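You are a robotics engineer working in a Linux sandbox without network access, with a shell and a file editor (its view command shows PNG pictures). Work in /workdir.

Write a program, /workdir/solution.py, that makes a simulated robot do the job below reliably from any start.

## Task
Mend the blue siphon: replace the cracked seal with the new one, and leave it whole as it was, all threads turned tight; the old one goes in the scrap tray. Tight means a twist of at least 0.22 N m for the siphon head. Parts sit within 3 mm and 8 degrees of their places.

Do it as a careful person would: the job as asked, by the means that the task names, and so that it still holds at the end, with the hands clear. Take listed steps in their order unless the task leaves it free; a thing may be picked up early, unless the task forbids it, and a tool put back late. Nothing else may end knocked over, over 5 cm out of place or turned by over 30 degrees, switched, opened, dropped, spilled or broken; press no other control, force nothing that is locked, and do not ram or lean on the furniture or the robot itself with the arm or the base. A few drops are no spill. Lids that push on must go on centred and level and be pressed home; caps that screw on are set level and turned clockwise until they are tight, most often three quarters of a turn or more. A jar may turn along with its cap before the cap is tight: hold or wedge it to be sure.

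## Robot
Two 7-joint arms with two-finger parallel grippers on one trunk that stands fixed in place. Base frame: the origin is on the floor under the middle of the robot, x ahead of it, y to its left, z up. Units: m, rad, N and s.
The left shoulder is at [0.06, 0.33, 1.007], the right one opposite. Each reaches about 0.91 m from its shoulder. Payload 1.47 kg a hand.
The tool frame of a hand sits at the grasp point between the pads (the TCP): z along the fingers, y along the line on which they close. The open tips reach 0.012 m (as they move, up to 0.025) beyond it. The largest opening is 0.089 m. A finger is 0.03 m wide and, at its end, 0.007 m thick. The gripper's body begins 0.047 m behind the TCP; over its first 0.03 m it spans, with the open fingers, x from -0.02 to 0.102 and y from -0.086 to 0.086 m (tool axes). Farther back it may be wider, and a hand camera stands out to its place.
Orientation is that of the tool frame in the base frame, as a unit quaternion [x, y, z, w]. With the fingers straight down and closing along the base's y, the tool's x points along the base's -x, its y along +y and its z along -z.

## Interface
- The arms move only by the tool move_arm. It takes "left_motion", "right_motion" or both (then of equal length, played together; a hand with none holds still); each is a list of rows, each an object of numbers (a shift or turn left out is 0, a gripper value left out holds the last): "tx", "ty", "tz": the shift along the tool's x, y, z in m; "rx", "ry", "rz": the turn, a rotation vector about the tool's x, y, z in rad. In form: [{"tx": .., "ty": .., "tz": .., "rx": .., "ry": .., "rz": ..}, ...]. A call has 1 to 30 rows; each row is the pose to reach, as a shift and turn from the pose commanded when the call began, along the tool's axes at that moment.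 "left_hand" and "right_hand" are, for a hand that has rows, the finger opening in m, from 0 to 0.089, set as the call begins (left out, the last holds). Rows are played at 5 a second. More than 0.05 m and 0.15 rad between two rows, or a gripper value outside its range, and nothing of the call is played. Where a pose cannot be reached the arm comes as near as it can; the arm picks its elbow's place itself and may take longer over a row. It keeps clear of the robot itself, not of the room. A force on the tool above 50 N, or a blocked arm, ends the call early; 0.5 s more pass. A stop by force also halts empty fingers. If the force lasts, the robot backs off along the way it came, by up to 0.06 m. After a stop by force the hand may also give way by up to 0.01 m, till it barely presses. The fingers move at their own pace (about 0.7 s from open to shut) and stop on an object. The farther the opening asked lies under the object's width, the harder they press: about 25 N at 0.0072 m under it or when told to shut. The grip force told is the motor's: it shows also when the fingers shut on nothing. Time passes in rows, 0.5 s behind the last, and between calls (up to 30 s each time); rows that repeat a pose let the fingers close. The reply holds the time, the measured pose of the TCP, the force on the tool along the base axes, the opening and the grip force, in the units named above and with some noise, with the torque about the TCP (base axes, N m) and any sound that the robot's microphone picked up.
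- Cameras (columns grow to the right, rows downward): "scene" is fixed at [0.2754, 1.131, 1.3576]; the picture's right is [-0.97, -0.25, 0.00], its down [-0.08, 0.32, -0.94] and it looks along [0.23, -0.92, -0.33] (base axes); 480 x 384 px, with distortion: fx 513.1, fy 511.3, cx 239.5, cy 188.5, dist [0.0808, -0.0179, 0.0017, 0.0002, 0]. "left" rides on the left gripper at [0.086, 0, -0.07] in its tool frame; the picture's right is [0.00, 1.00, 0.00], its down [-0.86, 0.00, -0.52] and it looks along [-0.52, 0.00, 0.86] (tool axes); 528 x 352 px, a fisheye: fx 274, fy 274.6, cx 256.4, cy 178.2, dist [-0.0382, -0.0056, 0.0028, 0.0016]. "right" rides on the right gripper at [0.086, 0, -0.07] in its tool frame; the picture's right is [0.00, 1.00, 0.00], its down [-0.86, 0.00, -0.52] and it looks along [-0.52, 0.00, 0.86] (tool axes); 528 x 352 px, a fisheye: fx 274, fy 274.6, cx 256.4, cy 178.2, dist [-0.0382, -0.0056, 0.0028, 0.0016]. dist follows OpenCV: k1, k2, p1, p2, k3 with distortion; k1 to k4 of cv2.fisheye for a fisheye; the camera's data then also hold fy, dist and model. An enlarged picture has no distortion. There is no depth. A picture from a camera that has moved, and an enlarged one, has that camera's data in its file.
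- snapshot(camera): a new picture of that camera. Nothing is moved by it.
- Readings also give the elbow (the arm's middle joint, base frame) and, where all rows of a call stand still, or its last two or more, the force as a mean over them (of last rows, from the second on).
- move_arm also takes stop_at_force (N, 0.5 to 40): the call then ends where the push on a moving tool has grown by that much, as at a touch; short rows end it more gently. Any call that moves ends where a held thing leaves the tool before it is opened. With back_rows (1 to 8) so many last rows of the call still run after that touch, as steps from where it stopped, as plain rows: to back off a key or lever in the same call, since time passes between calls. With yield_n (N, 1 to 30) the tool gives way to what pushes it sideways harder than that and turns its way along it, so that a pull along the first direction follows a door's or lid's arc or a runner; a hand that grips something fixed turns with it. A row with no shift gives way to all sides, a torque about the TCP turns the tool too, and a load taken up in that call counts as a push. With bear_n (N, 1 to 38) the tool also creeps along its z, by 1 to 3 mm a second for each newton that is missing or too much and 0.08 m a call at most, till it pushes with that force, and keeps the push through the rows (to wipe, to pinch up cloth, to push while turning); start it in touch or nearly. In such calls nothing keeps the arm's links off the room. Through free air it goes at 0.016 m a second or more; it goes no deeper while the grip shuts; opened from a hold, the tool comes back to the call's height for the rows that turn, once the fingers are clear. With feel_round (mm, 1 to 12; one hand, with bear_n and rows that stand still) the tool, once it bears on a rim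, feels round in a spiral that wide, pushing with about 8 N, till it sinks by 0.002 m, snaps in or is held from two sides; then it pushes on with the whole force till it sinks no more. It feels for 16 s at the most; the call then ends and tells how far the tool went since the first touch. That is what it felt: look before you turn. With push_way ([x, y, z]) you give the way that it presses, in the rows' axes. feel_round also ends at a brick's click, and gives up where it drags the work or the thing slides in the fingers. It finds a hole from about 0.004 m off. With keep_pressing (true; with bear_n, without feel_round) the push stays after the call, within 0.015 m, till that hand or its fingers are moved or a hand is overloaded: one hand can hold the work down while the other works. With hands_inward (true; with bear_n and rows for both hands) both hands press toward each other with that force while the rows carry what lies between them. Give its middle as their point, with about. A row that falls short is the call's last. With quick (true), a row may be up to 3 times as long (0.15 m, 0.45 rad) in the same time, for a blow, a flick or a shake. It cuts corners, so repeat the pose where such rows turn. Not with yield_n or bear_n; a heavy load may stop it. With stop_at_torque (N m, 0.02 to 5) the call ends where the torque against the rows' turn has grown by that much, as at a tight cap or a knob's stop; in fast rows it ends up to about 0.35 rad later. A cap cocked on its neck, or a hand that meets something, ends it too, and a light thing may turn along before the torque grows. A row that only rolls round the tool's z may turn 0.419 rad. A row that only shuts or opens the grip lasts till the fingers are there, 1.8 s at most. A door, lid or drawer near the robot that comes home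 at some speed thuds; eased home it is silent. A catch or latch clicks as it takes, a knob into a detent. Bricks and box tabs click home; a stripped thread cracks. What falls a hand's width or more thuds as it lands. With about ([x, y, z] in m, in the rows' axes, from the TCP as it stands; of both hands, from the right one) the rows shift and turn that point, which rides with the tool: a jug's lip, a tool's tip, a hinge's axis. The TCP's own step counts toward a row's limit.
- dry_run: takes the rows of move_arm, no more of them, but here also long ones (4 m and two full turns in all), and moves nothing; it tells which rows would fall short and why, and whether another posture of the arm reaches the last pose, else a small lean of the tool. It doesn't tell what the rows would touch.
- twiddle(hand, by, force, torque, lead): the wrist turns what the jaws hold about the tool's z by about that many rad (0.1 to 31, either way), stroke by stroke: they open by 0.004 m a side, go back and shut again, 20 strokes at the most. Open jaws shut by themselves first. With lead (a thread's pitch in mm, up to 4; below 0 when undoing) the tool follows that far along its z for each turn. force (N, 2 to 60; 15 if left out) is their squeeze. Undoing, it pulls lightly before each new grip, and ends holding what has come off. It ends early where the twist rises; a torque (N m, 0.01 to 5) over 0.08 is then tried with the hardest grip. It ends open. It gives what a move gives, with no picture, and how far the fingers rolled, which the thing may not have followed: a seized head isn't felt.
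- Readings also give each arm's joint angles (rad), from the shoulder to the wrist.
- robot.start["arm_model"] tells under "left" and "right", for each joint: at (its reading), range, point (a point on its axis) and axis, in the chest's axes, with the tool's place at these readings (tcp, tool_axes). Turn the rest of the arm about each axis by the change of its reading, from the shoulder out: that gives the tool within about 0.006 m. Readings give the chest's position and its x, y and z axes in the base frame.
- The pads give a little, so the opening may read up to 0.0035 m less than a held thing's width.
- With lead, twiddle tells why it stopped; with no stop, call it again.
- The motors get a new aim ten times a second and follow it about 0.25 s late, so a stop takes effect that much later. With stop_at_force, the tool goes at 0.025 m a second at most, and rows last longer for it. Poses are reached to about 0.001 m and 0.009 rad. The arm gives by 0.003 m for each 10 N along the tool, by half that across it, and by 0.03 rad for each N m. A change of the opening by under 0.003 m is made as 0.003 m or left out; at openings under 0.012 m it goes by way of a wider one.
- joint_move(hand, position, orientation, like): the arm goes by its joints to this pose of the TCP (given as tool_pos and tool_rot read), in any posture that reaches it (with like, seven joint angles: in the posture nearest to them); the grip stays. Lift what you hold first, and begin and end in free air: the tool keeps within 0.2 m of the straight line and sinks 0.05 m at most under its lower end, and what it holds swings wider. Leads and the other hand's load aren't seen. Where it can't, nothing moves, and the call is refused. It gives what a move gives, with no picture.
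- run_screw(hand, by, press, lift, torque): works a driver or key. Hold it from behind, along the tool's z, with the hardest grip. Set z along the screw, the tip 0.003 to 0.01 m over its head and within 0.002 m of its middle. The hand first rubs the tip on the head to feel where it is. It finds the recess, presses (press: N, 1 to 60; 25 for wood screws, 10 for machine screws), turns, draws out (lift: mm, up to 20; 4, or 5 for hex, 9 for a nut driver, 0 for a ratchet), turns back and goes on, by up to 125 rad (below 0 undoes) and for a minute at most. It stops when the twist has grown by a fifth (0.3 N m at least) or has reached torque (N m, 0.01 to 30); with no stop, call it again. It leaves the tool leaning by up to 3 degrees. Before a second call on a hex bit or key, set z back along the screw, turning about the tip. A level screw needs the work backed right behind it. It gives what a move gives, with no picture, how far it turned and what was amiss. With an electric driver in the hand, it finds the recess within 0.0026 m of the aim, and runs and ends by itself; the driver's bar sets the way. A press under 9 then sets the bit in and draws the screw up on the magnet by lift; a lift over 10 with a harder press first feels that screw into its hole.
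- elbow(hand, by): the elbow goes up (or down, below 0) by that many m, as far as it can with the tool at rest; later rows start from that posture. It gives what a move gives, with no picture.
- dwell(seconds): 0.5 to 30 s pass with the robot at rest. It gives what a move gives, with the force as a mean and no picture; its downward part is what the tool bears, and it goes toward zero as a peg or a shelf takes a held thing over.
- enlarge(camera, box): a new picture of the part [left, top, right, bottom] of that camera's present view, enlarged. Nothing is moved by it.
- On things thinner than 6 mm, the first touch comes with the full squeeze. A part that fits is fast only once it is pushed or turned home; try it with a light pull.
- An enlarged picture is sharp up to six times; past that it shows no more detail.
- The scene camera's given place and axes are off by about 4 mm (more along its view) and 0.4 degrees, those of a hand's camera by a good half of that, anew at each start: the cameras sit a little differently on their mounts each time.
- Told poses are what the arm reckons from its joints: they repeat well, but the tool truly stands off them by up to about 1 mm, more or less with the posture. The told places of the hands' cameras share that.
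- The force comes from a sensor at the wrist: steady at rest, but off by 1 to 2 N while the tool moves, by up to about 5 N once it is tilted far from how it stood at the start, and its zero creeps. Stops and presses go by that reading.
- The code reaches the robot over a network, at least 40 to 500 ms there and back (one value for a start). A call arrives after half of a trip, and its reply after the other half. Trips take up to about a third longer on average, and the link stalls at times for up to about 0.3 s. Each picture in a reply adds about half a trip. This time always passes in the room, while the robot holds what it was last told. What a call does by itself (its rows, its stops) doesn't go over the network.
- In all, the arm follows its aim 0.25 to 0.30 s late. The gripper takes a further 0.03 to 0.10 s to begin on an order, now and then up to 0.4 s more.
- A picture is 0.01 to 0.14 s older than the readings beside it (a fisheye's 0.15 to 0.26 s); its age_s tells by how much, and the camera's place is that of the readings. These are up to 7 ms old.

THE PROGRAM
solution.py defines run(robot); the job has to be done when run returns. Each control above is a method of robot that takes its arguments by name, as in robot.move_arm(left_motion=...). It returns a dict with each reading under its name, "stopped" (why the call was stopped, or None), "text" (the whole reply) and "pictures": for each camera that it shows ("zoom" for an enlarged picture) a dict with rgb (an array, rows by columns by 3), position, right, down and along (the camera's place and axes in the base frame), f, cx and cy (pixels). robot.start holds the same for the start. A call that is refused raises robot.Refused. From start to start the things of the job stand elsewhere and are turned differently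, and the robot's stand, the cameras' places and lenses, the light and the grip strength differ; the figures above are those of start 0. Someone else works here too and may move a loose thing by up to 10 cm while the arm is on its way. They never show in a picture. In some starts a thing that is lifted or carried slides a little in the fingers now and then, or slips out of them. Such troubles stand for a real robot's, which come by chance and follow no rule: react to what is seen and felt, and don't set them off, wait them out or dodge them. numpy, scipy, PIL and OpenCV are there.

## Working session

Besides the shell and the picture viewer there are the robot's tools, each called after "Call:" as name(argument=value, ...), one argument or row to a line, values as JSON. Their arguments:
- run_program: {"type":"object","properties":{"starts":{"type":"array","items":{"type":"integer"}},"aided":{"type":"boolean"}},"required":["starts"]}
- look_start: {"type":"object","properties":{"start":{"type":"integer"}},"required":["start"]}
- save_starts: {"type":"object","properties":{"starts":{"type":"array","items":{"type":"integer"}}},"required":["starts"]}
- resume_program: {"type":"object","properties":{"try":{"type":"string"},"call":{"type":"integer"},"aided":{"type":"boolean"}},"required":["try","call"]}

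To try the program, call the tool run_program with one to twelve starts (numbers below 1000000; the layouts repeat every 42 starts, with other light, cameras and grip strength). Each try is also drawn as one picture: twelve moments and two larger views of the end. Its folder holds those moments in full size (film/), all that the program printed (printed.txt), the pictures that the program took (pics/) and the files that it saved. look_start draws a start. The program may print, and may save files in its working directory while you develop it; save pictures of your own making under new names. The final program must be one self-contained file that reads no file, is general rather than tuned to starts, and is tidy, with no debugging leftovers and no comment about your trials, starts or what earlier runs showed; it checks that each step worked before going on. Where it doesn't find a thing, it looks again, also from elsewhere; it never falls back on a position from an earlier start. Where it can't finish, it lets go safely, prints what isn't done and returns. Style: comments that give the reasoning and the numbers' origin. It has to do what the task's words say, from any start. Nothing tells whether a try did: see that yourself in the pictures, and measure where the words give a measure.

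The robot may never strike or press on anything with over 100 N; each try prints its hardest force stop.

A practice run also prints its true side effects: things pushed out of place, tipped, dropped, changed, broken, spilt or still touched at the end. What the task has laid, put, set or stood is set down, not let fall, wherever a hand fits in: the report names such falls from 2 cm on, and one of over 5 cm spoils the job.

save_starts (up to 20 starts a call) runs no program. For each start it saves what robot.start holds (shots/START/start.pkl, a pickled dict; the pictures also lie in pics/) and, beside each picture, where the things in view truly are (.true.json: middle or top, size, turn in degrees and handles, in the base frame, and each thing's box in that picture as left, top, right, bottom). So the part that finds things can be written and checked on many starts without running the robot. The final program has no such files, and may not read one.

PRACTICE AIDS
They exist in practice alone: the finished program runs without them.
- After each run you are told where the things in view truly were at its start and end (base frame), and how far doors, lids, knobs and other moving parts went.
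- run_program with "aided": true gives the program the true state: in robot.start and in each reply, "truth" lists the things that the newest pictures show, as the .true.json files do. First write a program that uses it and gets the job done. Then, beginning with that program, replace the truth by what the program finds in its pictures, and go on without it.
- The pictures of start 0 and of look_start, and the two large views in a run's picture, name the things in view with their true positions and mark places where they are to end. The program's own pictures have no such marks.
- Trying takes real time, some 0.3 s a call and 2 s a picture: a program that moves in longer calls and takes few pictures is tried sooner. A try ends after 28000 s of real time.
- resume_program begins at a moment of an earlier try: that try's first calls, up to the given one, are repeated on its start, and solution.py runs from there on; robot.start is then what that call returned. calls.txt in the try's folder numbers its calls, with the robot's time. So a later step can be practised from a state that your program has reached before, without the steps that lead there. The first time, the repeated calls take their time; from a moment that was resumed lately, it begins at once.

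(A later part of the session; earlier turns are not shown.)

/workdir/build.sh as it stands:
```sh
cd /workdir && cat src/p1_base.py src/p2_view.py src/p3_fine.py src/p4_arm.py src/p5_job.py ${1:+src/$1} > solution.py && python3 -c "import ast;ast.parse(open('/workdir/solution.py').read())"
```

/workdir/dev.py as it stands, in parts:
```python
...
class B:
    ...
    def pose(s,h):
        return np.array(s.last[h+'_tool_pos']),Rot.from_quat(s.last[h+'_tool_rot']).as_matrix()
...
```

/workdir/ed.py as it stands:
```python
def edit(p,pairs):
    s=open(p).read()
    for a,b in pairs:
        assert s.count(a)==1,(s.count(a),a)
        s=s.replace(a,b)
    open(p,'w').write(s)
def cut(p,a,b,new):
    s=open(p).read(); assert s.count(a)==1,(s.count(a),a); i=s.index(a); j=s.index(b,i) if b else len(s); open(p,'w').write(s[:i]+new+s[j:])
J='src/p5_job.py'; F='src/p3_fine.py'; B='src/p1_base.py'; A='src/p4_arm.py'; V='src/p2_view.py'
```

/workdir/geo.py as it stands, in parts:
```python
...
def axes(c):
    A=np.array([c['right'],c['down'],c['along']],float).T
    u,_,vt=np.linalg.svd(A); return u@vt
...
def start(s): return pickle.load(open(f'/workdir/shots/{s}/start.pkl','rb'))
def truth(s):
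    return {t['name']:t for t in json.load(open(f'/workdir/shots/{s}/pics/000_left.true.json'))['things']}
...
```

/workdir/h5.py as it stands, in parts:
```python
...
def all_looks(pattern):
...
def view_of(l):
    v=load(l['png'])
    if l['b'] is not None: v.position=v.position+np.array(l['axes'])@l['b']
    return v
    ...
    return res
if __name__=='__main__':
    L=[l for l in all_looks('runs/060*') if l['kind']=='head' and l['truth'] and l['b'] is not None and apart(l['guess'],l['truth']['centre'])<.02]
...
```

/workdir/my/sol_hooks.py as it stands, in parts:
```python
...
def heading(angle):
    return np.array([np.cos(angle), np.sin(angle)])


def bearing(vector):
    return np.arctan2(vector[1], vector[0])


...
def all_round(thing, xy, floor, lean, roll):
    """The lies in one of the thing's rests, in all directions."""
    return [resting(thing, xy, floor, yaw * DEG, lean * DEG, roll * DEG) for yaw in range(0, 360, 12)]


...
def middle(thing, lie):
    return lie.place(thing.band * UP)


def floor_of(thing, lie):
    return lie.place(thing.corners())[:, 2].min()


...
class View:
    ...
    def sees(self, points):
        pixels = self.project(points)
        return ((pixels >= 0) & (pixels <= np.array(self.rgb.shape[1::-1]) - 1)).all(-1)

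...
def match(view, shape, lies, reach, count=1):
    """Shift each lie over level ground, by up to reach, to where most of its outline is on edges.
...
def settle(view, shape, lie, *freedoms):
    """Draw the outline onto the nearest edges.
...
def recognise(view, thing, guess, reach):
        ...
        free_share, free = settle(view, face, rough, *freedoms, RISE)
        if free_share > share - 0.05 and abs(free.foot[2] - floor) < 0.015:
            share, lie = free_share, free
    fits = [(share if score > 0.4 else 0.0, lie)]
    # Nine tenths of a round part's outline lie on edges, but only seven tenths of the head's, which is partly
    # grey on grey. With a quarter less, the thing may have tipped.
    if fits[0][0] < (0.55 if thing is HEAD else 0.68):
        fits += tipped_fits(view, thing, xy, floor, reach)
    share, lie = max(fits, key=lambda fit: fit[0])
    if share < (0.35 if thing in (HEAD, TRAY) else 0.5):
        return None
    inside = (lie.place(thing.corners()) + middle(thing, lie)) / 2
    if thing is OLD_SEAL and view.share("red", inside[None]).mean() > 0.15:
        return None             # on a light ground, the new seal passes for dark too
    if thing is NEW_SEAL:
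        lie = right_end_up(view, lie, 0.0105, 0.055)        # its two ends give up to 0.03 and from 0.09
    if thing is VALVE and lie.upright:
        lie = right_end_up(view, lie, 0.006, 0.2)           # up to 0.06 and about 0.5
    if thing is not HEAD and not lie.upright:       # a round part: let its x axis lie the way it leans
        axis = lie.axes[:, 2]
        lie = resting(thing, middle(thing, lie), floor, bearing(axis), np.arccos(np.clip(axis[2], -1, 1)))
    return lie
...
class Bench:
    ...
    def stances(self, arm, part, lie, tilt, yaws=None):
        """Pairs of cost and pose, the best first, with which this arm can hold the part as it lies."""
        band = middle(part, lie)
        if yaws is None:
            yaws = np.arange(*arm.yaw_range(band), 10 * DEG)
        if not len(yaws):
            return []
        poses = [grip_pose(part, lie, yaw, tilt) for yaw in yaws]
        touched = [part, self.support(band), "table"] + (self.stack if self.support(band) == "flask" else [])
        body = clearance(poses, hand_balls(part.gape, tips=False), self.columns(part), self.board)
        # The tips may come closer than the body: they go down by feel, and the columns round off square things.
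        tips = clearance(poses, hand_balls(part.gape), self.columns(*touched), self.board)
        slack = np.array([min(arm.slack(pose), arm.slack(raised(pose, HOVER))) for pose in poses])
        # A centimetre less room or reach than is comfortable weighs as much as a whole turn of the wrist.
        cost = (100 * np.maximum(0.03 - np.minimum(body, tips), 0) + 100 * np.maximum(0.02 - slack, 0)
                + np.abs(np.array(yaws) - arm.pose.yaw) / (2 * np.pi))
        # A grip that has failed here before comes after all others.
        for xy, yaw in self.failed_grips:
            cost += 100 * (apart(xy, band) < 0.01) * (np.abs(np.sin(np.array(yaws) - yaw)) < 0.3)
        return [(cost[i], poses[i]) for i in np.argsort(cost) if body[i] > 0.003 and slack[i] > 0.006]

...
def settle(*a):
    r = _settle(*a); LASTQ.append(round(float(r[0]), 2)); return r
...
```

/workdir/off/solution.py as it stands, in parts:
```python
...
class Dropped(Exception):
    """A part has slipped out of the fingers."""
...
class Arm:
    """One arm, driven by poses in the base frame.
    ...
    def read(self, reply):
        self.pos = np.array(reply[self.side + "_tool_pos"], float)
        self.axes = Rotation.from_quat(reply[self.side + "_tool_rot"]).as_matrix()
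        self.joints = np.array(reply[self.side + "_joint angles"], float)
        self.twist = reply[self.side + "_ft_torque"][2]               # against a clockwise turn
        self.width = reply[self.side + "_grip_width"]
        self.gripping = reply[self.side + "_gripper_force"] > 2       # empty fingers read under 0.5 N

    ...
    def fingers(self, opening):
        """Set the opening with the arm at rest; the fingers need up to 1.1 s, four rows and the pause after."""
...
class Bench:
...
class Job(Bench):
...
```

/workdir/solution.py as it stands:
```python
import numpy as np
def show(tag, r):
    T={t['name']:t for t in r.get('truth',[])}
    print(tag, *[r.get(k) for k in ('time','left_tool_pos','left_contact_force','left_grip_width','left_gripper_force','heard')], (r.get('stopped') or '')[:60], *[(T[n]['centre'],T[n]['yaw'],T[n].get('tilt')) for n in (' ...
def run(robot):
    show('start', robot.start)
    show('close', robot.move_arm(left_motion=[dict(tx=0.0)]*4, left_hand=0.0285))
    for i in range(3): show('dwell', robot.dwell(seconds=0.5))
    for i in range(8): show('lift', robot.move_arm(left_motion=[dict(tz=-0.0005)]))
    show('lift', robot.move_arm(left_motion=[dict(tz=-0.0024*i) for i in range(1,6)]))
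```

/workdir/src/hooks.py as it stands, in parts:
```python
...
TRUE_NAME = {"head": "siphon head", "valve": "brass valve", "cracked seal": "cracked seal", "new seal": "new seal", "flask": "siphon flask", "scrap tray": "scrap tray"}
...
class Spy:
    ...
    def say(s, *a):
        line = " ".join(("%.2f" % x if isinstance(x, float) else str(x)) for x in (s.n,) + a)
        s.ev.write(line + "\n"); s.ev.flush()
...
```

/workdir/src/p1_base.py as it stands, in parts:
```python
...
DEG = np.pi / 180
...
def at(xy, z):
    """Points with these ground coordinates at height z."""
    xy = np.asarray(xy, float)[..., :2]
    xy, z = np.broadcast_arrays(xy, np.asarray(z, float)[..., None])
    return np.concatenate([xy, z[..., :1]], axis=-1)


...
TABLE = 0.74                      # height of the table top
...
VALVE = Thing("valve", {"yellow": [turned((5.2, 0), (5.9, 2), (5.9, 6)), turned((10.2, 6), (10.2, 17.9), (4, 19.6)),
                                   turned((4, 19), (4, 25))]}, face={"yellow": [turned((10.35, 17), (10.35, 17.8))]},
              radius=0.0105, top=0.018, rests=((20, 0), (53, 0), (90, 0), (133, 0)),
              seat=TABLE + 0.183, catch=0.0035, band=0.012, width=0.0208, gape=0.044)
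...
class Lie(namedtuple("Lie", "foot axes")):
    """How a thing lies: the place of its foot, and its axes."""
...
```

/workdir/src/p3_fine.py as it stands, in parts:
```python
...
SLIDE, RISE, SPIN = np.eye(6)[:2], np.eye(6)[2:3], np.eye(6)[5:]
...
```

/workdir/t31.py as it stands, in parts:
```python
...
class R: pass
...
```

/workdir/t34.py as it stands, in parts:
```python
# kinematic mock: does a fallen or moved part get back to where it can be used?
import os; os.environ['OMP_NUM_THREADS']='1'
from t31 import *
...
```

```bash
cd /workdir; cp off/solution.py solution.py; cat > t36.py <<'EOF'
import glob,re
for d in sorted(glob.glob('runs/06[0-46-9]_start*')):
    try: L=open(d+'/log.txt').read().split('\n'); M={l.split()[0]:l for l in open(d+'/moves.txt')}
    except: continue
    for i,l in enumerate(L):
        if 'left the tool' in l:
            n=l.split()[0]; m=M[n]; pos=re.search(r'\[.*?\]',m).group(0)
            nxt=[x for x in L[i+1:i+60] if ' look ' in x and 'NONE' not in x]
            rec=next((x.split()[0] for x in L[i+1:] if 'recover' in x),None)
            prev=[x for x in L[:i] if ' take ' in x or 'choose_hand' in x][-1]
            print(d[5:],n,pos,'|',prev[:44],'|',rec,'|',re.sub(r'q \[.*','',nxt[0])[:80] if nxt else None)
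EOF
python3 t36.py
```

```text
060_start90 148 [0.479, -0.0471, 0.944] | 137 choose_hand cracked seal tray -> ('right | None | 154 look r scrap tray yaw -216 [ 685.1 -123.9  754. ] y 69.7 lean 0 
060_start91 178 [0.3886, -0.1927, 0.7763] | 166 choose_hand new seal flask -> ('right',  | 223 | 184 look r flask yaw -80 [453.3 -24.4 829. ] y -0.0 lean 0 
060_start91 206 [0.6473, -0.1209, 0.9102] | 205 take right valve  -> True | 223 | 220 look r valve yaw -70 [686.7 -59.3 750.6] y -104.4 lean 86 
060_start93 127 [0.3975, 0.0101, 1.0013] | 115 choose_hand valve table -> ('left', 237, | 132 | 132 look l valve yaw 236 [398.1  11.9 937.9] y -0.0 lean 0 
060_start94 147 [0.4467, 0.1529, 0.9438] | 137 choose_hand cracked seal tray -> ('left' | None | 153 look l scrap tray yaw 246 [590.3 154.9 754. ] y -0.1 lean 0 
060_start94 178 [0.5332, -0.1135, 0.7763] | 166 choose_hand new seal flask -> ('left', 2 | None | 184 look l flask yaw 229 [446.9 153.6 829. ] y -0.0 lean 0 
060_start99 227 [0.5929, -0.2389, 0.9947] | 226 take right valve  -> True | 240 | 232 look r valve yaw -90 [ 600.6 -262.1  750.3] y -72.1 lean 91 
062_start1002 371 [0.4854, -0.0077, 0.7808] | 343 take left head  -> True | None | 385 look l new seal yaw 206 [628.2 -61.5 756.8] y -154.3 lean 90 
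062_start1004 462 [0.5769, 0.0603, 0.8148] | 460 take right new seal  -> True | 482 | 476 look r new seal yaw -184 [684.3  93.2 748.5] y -180.0 lean 180 
063_start113 182 [0.671, -0.0339, 0.7777] | 170 choose_hand new seal flask -> ('left', 1 | None | 189 look l flask yaw 160 [603.5  80.  829. ] y -0.0 lean 0 
063_start118 148 [0.4841, -0.0823, 0.944] | 138 choose_hand cracked seal tray -> ('right | None | 155 look r scrap tray yaw -80 [640.8   4.1 754. ] y 42.4 lean 0 
063_start118 178 [0.5746, -0.2052, 0.7774] | 168 choose_hand new seal flask -> ('right',  | None | 185 look r flask yaw -107 [483.7 -82.  829. ] y -0.0 lean 0 
063_start119 224 [0.5355, -0.1643, 0.906] | 223 take right valve  -> True | 230 | 230 look r valve yaw -301 [ 533.8 -164.6  751.7] y -0.0 lean 0 
064_start131 253 [0.5283, -0.073, 0.8276] | 222 take right valve  -> True | 261 | 258 look l head yaw 231 [532.1 -81.1 774.6] y -142.5 lean 0 
064_start132 206 [0.5972, -0.0203, 0.8182] | 193 choose_hand valve flask -> ('right', -21 | 217 | 211 look r valve yaw -230 [585.2 -40.8 750.3] y -119.0 lean 91 
064_start132 228 [0.5865, -0.0405, 0.8175] | 217 choose_hand valve table -> ('right', -29 | 236 | 233 look r valve yaw -299 [590.3 -37.9 750.4] y -117.6 lean 92 
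064_start132 330 [0.6323, -0.2644, 0.9642] | 329 take right head  -> True | 390 | 381 look r head yaw -213 [ 871.3 -261.2  775.7] y 87.0 lean 161 
064_start134 188 [0.6251, -0.094, 0.777] | 176 choose_hand new seal flask -> ('left', 1 | None | 195 look l flask yaw 147 [562.7  43.8 829. ] y -0.0 lean 0 
066_start137 217 [0.5319, -0.0727, 0.7856] | 205 choose_hand valve flask -> ('right', -25 | 222 | 222 look r valve yaw -242 [531.1 -73.4 753.2] y -0.0 lean 0 
066_start138 148 [0.4562, -0.1284, 0.9437] | 137 choose_hand cracked seal tray -> ('right | None | 155 look r scrap tray yaw -33 [615.5 -61.4 754. ] y 35.8 lean 0 
066_start139 149 [0.501, 0.1577, 0.9436] | 138 choose_hand cracked seal tray -> ('left' | None | 156 look l scrap tray yaw 139 [640.4 154.2 754. ] y -0.2 lean 0 
066_start142 257 [0.408, -0.0882, 0.9417] | 256 take left head  -> True | self.recover() | 271 look l head yaw 130 [542.5 -84.7 780.5] y -102.8 lean 65 
066_start148 190 [0.673, -0.021, 0.7771] | 180 choose_hand new seal flask -> ('left', 2 | None | 197 look l flask yaw 272 [513.5 -19.7 829. ] y -0.0 lean 0 
067_start142 257 [0.4086, -0.0864, 0.9106] | 256 take left head  -> True | 277 | 274 look l head yaw 130 [ 437.  -153.   767.8] y -45.1 lean 94 
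067_start151 129 [0.6394, 0.1161, 1.001] | 128 take left valve  -> True | 146 | 135 look l valve yaw 320 [637.9 100.6 750.3] y -101.8 lean 91 
068_start157 216 [0.5373, -0.0365, 0.9925] | 215 take left valve  -> True | 233 | 222 look l valve yaw 12 [522.7 -29.8 750.5] y 150.6 lean 93 
068_start157 696 [0.515, -0.0252, 0.7837] | 685 choose_hand valve table -> ('right', -56 | 706 | 701 look r valve yaw -57 [516.1 -26.8 750.5] y 123.8 lean 93 
069_start157 210 [0.5332, -0.0401, 0.9546] | 209 take left valve  -> True | 229 | 224 look l valve yaw 202 [573.2   0.2 751.2] y -138.9 lean 80 
069_start157 303 [0.6462, -0.0168, 0.8273] | 269 take left valve  -> True | 308 | 308 look l head yaw 70 [640.7 -12.1 775.1] y -75.9 lean 0 
069_start166 132 [0.4996, 0.1845, 0.8352] | 130 take left valve  -> True | 149 | 146 look l valve yaw 212 [545.2 220.1 750.6] y -145.2 lean 94 
069_start166 270 [0.6562, 0.0219, 0.9452] | 269 take left head  -> True | 290 | 287 look l head yaw 31 [618.5 -80.1 766.8] y 98.5 lean 93 
069_start168 152 [0.6126, 0.0163, 0.9441] | 141 choose_hand cracked seal tray -> ('left' | None | 159 look l scrap tray yaw 100 [691.5 155.8 754. ] y -0.1 lean 0 
069_start168 187 [0.5034, -0.1042, 0.777] | 172 choose_hand new seal flask -> ('left', 1 | None | 194 look l flask yaw 107 [612.9  16.7 829. ] y -0.0 lean 0 
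069_start170 219 [0.4991, 0.1203, 0.9948] | 217 take left valve  -> True | 238 | 235 look l valve yaw 185 [552.4  70.2 750.4] y 161.1 lean 92 
069_start171 161 [0.5253, -0.0038, 0.9446] | 137 choose_hand cracked seal tray -> ('left' | self.recover() | None
069_start171 243 [0.651, 0.0351, 0.905] | 137 choose_hand cracked seal tray -> ('left' | self.recover() | None
069_start173 131 [0.6446, 0.1761, 1.0013] | 130 take left valve  -> True | 209 | 204 look l valve yaw 85 [573.9  67.5 750.5] y 92.3 lean 88 
```

```bash
cd /workdir; cat h1.py | head -30; cat > h21.py <<'EOF'
import os; os.environ['OMP_NUM_THREADS']='1'
from h5 import *
cv2.setNumThreads(1)
import pickle
def one(l):
    v=view_of(l); g=Lie(np.array(l['guess']),np.array(l['gaxes'])); xy,floor=middle(VALVE,g),floor_of(VALVE,g)
    out=[]
    for rest in VALVE.rests[1:]:
        for sc,lie in match(v,VALVE.shape,all_round(VALVE,xy,floor,*rest),.025)[:2]:
            sh,l2=settle(v,VALVE.shape,lie,np.c_[np.zeros((3,3)),lie.axes.T][:2],SLIDE)
            m2=match(v,VALVE.shape,[l2],.002)[0][0]
            out.append((round(float(sc),2),round(float(sh),2),round(float(m2),2),rest[0],round(np.arccos(l2.axes[2,2].clip(-1,1))/DEG),round(bearing(lie.axes[:,2])/DEG),round(bearing(l2.axes[:,2])/DEG),np.round(middle(VALVE,lie)[:2]*1000).tolist()))
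    return sorted(out,reverse=True)[:3]
if __name__=='__main__':
    L=[l for l in all_looks(sys.argv[1]) if l['kind']=='valve' and l['call']>int(sys.argv[2])]
    with Pool() as P:
        for l,r in zip(L,P.imap(one,L)): print(l['png'][5:].replace('/pics/',' ')[:-9],l['call'],np.round(np.array(l['guess'][:2])*1000),*r[:2],flush=True)
EOF
python3 h21.py runs/069_start173 131
```

```text
import json,sys,time
exec(open('src/p1_base.py').read()); exec(open('src/p2_view.py').read()); exec(open('src/p3_fine.py').read())
np.set_printoptions(precision=1,suppress=True,linewidth=200)
def load(p):
    c=json.load(open(p[:-4]+'.json')); c['rgb']=cv2.imread(p)[:,:,::-1].copy(); return View(c)
if __name__=='__main__':
    shape={"red":HEAD.shape["red"],"grey":HEAD.shape["grey"]+[turned((26,0),(26,20))]}
    out=[]
    for n in (416,419):
        v=load(f'runs/061_start111/pics/{n}_zoom.png')
        lies=[]
        for spin in (70,-70,110,-110):
            for yaw in range(0,360,10):
                ax=Rotation.from_euler('zyz',[spin,92,yaw],degrees=True).as_matrix()
                lies.append(Lie(np.array([.67,-.22,.766])-ax[:,2]*.03,ax))
        t=time.time(); r=match(v,shape,lies,0.04); print(time.time()-t,[round(s,2) for s,l in r[:6]])
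        s,l=settle(v,shape,r[0][1],np.eye(6)); print(s,l.foot*1000,Rotation.from_matrix(l.axes).as_euler('zyz',degrees=True))
        # head's x-z plane
        X,Z=np.meshgrid(np.arange(-70,70,.125),np.arange(80,-10,-.125))
        im=v.sample(l.place(np.stack([X,0*X,Z],-1)/1000)).astype(np.uint8).copy()
        for x in range(-70,70,10): cv2.line(im,((x+70)*8,0),((x+70)*8,720),(0,255,0),1); cv2.putText(im,str(x),((x+70)*8,12),0,.4,(255,255,0))
        for z in range(-10,80,10): cv2.line(im,(0,(80-z)*8),(1120,(80-z)*8),(0,255,0),1); cv2.putText(im,str(z),(0,(80-z)*8),0,.4,(255,255,0))
        out.append(im)
    cv2.imwrite('my/h1.png',np.vstack(out)[:,:,::-1])
069_start173 171 136 [645. 176.] (0.0, 0.0, 0.0, 133, 133, 12, 12, [620.0, 151.0]) (0.0, 0.0, 0.0, 133, 133, 0, 0, [620.0, 151.0])
069_start173 175 139 [645. 176.] (0.0, 0.0, 0.0, 133, 133, 12, 12, [620.0, 151.0]) (0.0, 0.0, 0.0, 133, 133, 0, 0, [620.0, 151.0])
069_start173 182 146 [576.  65.] (0.77, 0.58, 0.82, 90, 87, 96, 92, [575.0, 67.0]) (0.71, 0.39, 0.75, 53, 60, 96, 93, [575.0, 67.0])
069_start173 188 151 [576.  65.] (0.75, 0.51, 0.77, 90, 83, 96, 93, [576.0, 67.0]) (0.68, 0.4, 0.75, 53, 62, 108, 96, [576.0, 66.0])
069_start173 192 155 [636.  84.] (0.51, 0.29, 0.46, 53, 58, -108, -118, [637.0, 88.0]) (0.51, 0.27, 0.5, 53, 62, -12, -1, [637.0, 88.0])
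069_start173 196 158 [636.  84.] (0.48, 0.35, 0.45, 53, 38, -120, -135, [640.0, 88.0]) (0.47, 0.23, 0.45, 53, 55, 12, 13, [642.0, 88.0])
069_start173 199 161 [706.  56.] (0.45, 0.25, 0.43, 53, 67, -96, -81, [709.0, 54.0]) (0.44, 0.24, 0.46, 133, 132, -96, -85, [709.0, 54.0])
069_start173 202 164 [706.  56.] (0.43, 0.2, 0.45, 133, 127, 108, 116, [710.0, 52.0]) (0.42, 0.24, 0.42, 133, 115, -108, -85, [710.0, 51.0])
069_start173 211 172 [576.  66.] (0.79, 0.55, 0.81, 90, 87, 96, 92, [575.0, 67.0]) (0.72, 0.41, 0.77, 53, 60, 96, 93, [575.0, 67.0])
069_start173 217 177 [576.  66.] (0.78, 0.52, 0.8, 90, 83, 96, 94, [576.0, 67.0]) (0.69, 0.4, 0.76, 53, 62, 108, 96, [576.0, 66.0])
069_start173 221 181 [646.  85.] (0.5, 0.31, 0.48, 53, 56, -96, -112, [634.0, 88.0]) (0.49, 0.25, 0.53, 90, 68, 12, 0, [636.0, 90.0])
069_start173 224 184 [646.  85.] (0.47, 0.27, 0.47, 90, 74, -168, -158, [640.0, 90.0]) (0.47, 0.25, 0.49, 90, 76, 180, -166, [642.0, 90.0])
069_start173 231 190 [708.  59.] (0.45, 0.24, 0.43, 53, 66, -96, -81, [709.0, 54.0]) (0.44, 0.26, 0.46, 133, 133, -84, -83, [709.0, 54.0])
069_start173 234 193 [708.  59.] (0.42, 0.23, 0.47, 133, 116, -96, -75, [710.0, 53.0]) (0.42, 0.18, 0.45, 133, 126, 108, 116, [710.0, 52.0])
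069_start173 246 204 [575.  66.] (0.79, 0.6, 0.82, 90, 86, 96, 92, [575.0, 67.0]) (0.73, 0.4, 0.78, 53, 60, 96, 94, [575.0, 67.0])
069_start173 251 209 [575.  66.] (0.75, 0.52, 0.79, 90, 81, 96, 94, [576.0, 67.0]) (0.7, 0.38, 0.75, 53, 62, 96, 96, [575.0, 67.0])
069_start173 334 286 [574.  55.] (0.79, 0.69, 0.84, 90, 93, 96, 92, [575.0, 66.0]) (0.77, 0.7, 0.83, 133, 113, 96, 91, [575.0, 66.0])
069_start173 347 299 [574.  55.] (0.79, 0.55, 0.77, 90, 80, 96, 94, [575.0, 67.0]) (0.7, 0.39, 0.67, 90, 99, -84, -88, [575.0, 68.0])
069_start173 354 305 [575.  67.] (0.78, 0.5, 0.78, 90, 84, 96, 93, [575.0, 68.0]) (0.71, 0.42, 0.74, 53, 61, 96, 95, [575.0, 68.0])
069_start173 359 310 [575.  67.] (0.77, 0.54, 0.8, 90, 83, 96, 94, [575.0, 67.0]) (0.71, 0.39, 0.79, 53, 63, 96, 96, [575.0, 67.0])
069_start173 364 315 [642.  90.] (0.49, 0.37, 0.5, 53, 54, -60, -68, [640.0, 88.0]) (0.48, 0.27, 0.49, 90, 71, -168, -156, [639.0, 89.0])
069_start173 367 318 [642.  90.] (0.47, 0.27, 0.44, 53, 66, -120, -141, [640.0, 86.0]) (0.46, 0.24, 0.49, 133, 127, -168, -156, [641.0, 87.0])
069_start173 370 321 [607.  15.] (0.45, 0.29, 0.44, 133, 133, 36, 48, [608.0, 16.0]) (0.44, 0.26, 0.44, 133, 134, 48, 48, [608.0, 16.0])
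069_start173 374 324 [607.  15.] (0.45, 0.28, 0.44, 133, 134, 24, 13, [609.0, 15.0]) (0.44, 0.22, 0.45, 133, 121, -60, -64, [608.0, 15.0])
069_start173 383 333 [575.  65.] (0.78, 0.55, 0.78, 90, 87, 96, 92, [575.0, 67.0]) (0.72, 0.35, 0.72, 133, 132, 72, 87, [575.0, 67.0])
069_start173 388 338 [575.  65.] (0.74, 0.55, 0.77, 90, 85, 96, 94, [575.0, 67.0]) (0.69, 0.38, 0.74, 53, 63, 96, 96, [575.0, 67.0])
069_start173 394 343 [605.   9.] (0.44, 0.26, 0.41, 133, 130, 36, 52, [608.0, 16.0]) (0.43, 0.0, 0.4, 133, 133, 48, 48, [608.0, 16.0])
069_start173 397 346 [605.   9.] (0.44, 0.27, 0.45, 133, 132, 24, 14, [609.0, 15.0]) (0.44, 0.23, 0.47, 133, 119, -60, -62, [608.0, 14.0])
069_start173 400 349 [682. -25.] (0.48, 0.31, 0.47, 133, 133, 48, 55, [678.0, -18.0]) (0.48, 0.3, 0.47, 133, 133, 60, 55, [679.0, -16.0])
069_start173 403 352 [682. -25.] (0.46, 0.29, 0.43, 133, 124, 156, 172, [676.0, -18.0]) (0.46, 0.25, 0.4, 133, 118, 120, 121, [677.0, -17.0])
069_start173 409 358 [633.  87.] (0.48, 0.23, 0.49, 53, 56, 12, 13, [640.0, 89.0]) (0.47, 0.28, 0.48, 90, 74, -168, -160, [640.0, 90.0])
069_start173 412 361 [633.  87.] (0.47, 0.31, 0.42, 53, 69, -120, -147, [641.0, 87.0]) (0.45, 0.29, 0.45, 133, 142, -168, -149, [641.0, 87.0])
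069_start173 416 364 [676. -23.] (0.47, 0.3, 0.47, 133, 129, 60, 47, [679.0, -17.0]) (0.47, 0.3, 0.45, 133, 129, 48, 46, [679.0, -17.0])
069_start173 419 367 [676. -23.] (0.46, 0.26, 0.42, 133, 124, 168, -178, [676.0, -18.0]) (0.46, 0.22, 0.43, 133, 122, 180, -176, [677.0, -18.0])
069_start173 422 370 [711.  54.] (0.46, 0.22, 0.46, 53, 56, 120, 118, [713.0, 58.0]) (0.45, 0.21, 0.45, 53, 58, 132, 122, [712.0, 59.0])
069_start173 425 373 [711.  54.] (0.41, 0.31, 0.44, 133, 134, -168, -156, [708.0, 54.0]) (0.41, 0.23, 0.44, 90, 72, -72, -72, [710.0, 53.0])
069_start173 442 389 [605.  10.] (0.43, 0.26, 0.42, 133, 131, 36, 47, [608.0, 15.0]) (0.42, 0.3, 0.37, 133, 153, -60, -59, [607.0, 15.0])
069_start173 445 392 [605.  10.] (0.44, 0.29, 0.43, 133, 131, 12, -6, [609.0, 15.0]) (0.44, 0.23, 0.4, 133, 134, 24, 4, [609.0, 15.0])
069_start173 451 398 [679. -19.] (0.47, 0.3, 0.45, 133, 131, 60, 45, [679.0, -17.0]) (0.46, 0.31, 0.45, 133, 131, 48, 45, [679.0, -17.0])
069_start173 454 401 [679. -19.] (0.43, 0.29, 0.4, 133, 121, 156, -177, [676.0, -18.0]) (0.43, 0.27, 0.41, 133, 127, 132, 127, [677.0, -17.0])
069_start173 460 406 [603.  17.] (0.45, 0.28, 0.44, 133, 132, 36, 47, [608.0, 15.0]) (0.44, 0.22, 0.43, 133, 128, -60, -60, [607.0, 15.0])
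069_start173 465 411 [603.  17.] (0.44, 0.32, 0.42, 133, 134, 24, 28, [610.0, 13.0]) (0.44, 0.3, 0.42, 133, 130, 0, -6, [609.0, 16.0])
```

```bash
cd /workdir; python3 - <<'EOF'
from ed import *
edit(F,[('''    share, lie = max(fits, key=lambda fit: fit[0])
    if share < (0.35''','''    share, lie = max(fits, key=lambda fit: fit[0])
    if thing is VALVE and not lie.upright:
        # Its flanks mirror the table, and may show no sharp edge. The rough match is then still over 0.75; on
        # the tray's rim, the only other yellow thing near, it stays under 0.55.
        share = max(share, match(view, thing.shape, [lie], 0.002)[0][0] - 0.15)
    if share < (0.35''')])
edit(J,[('''        cost = (100 * np.maximum(0.03 - np.minimum(body, tips), 0) + 100 * np.maximum(0.02 - slack, 0)
                + np.abs(np.array(yaws) - arm.pose.yaw) / (2 * np.pi))
        # A grip that has failed here before comes after all others.
        for xy, yaw in self.failed_grips:
            cost += 100 *''','''        cost = (100 * np.maximum(0.03 - np.minimum(body, tips), 0) + 100 * np.maximum(0.02 - slack, 0)
                + np.abs(np.array(yaws) - arm.pose.yaw) / (2 * np.pi))
        # After all others come grips whose tips may land on something, and then those that have failed here.
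        cost += 100 * (tips < 0)
        for xy, yaw in self.failed_grips:
            cost += 200 *''')])
EOF
sh build.sh hooks.py; cat > h22.py <<'EOF'
import os; os.environ['OMP_NUM_THREADS']='1'
from h5 import *
cv2.setNumThreads(1)
def one(l):
    v=view_of(l); xy=np.array(l['guess'][:2])
    ring=at(xy+0.035*heading(np.arange(0,360,10)*DEG).T,TABLE+0.1)
    return v.share('flask',ring[None]).mean(), v.sees(ring).mean()
if __name__=='__main__':
    L=[l for l in all_looks('runs/06[3-9]*') if l['kind'] in('valve','cracked seal','flask','new seal','head') and l['guess'][2]>.85]
    L=[l for i,l in enumerate(L) if i%3==0 or '171' in l['png']]
    with Pool() as P: R=np.array(P.map(one,L))
    print(len(R),np.percentile(R[:,0],[0,1,5,50,100])*100,R[:,1].min())
    for i in np.argsort(R[:,0])[:22]: print(L[i]['png'],L[i]['kind'],L[i]['call'],R[i]*100)
EOF
python3 h22.py; python3 t34.py 'runs/06[3-9]_start1??'
```

```text
409 [ 0.   0.   8.3 33.9 68.4] 1.0
runs/063_start113/pics/147_zoom.png valve 117 [  0. 100.]
runs/063_start114/pics/008_zoom.png head 6 [  0. 100.]
runs/069_start157/pics/013_zoom.png head 10 [  0. 100.]
runs/069_start171/pics/222_zoom.png cracked seal 185 [  0. 100.]
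runs/069_start171/pics/218_zoom.png cracked seal 182 [  0. 100.]
runs/069_start171/pics/204_zoom.png cracked seal 169 [  0. 100.]
runs/069_start171/pics/201_zoom.png cracked seal 166 [  0. 100.]
runs/069_start171/pics/214_zoom.png cracked seal 178 [  0. 100.]
runs/069_start171/pics/251_zoom.png cracked seal 212 [  0. 100.]
runs/069_start174/pics/013_zoom.png head 10 [  0. 100.]
runs/069_start171/pics/228_zoom.png cracked seal 191 [  0. 100.]
runs/069_start171/pics/248_zoom.png cracked seal 209 [  0. 100.]
runs/069_start171/pics/211_zoom.png cracked seal 175 [  0. 100.]
runs/067_start142/pics/266_zoom.png new seal 226 [  2.8 100. ]
runs/066_start142/pics/264_zoom.png new seal 224 [  2.8 100. ]
runs/065_start1010/pics/021_zoom.png head 17 [  4. 100.]
runs/065_start1014/pics/008_zoom.png head 6 [  6.4 100. ]
runs/064_start128/pics/026_zoom.png head 20 [  7.5 100. ]
runs/065_start1015/pics/149_zoom.png valve 119 [  7.9 100. ]
runs/067_start132/pics/013_zoom.png head 10 [  8.3 100. ]
runs/069_start171/pics/225_zoom.png cracked seal 188 [  8.3 100. ]
runs/063_start113/pics/008_zoom.png head 6 [  8.3 100. ]
valve {2: 76, 1: 53, 3: 1} tmax 0.8
seal {1: 31, 2: 34} tmax 0.6
head {2: 43, 1: 22} tmax 0.2
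moved {0: 158, 1: 37} tmax 0.5
```

```bash
cd /workdir; cat > src/x_drop2.py <<'EOF'


# ======== experiment: let the valve fall at random points of its carries ========
RNG, JOB, PLAN = [], [], dict(left=3, armed=None)
_play = Arm.play
def play(self, poses, opening=None, **options):
    part = self.load
    if part is VALVE and PLAN["armed"] is not None and not options and len(poses) >= 3:
        PLAN["armed"] -= len(poses)
        if PLAN["armed"] < 0:
            k = max(len(poses) + PLAN["armed"], 1); k = min(k, len(poses) - 1)
            PLAN["armed"] = None; PLAN["left"] -= 1
            _play(self, poses[:k])
            self.robot.say("=== drop", part.name, self.pos * 1000)
            _play(self, poses[k:], self.width + 0.003)
            self.fingers(self.width + 0.006)
            raise Dropped("let go")
    return _play(self, poses, opening, **options)
Arm.play = play
_lift = Job.lift
def lift(self, arm, part):
    up = self.lies[part].upright
    _lift(self, arm, part)
    PLAN["armed"] = int(RNG[0].integers(2, 14)) if part is VALVE and up and PLAN["left"] else None
Job.lift = lift
_survey = Bench.survey
def survey(self):
    JOB.append(self); RNG.append(np.random.default_rng(int(abs(self.robot.start["left_tool_pos"][0]) * 1e4))); _survey(self)
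Bench.survey = survey
_recover = Job.recover
def recover(self):
    part = next(a.load for a in self.arms if a.load)
    try: _recover(self)
    finally:
        t = self.robot.truth.get(TRUE_NAME[part.name], {})
        l = self.lies.get(part)
        print("drop", part.name, self.robot.n, t.get("centre"), t.get("tilt"), "| seen", l and np.round(middle(part, l) * 1000), l and round(np.arccos(np.clip(l.axes[2, 2], -1, 1)) / DEG))
Job.recover = recover
def set_head_on(self):
    print("VALVE HOME", self.robot.n); self.tight = True
Job.set_head_on = set_head_on
EOF
sh build.sh hooks.py; cat src/x_drop2.py >> solution.py; python3 -c "import solution"
```

```text
(no output)
```

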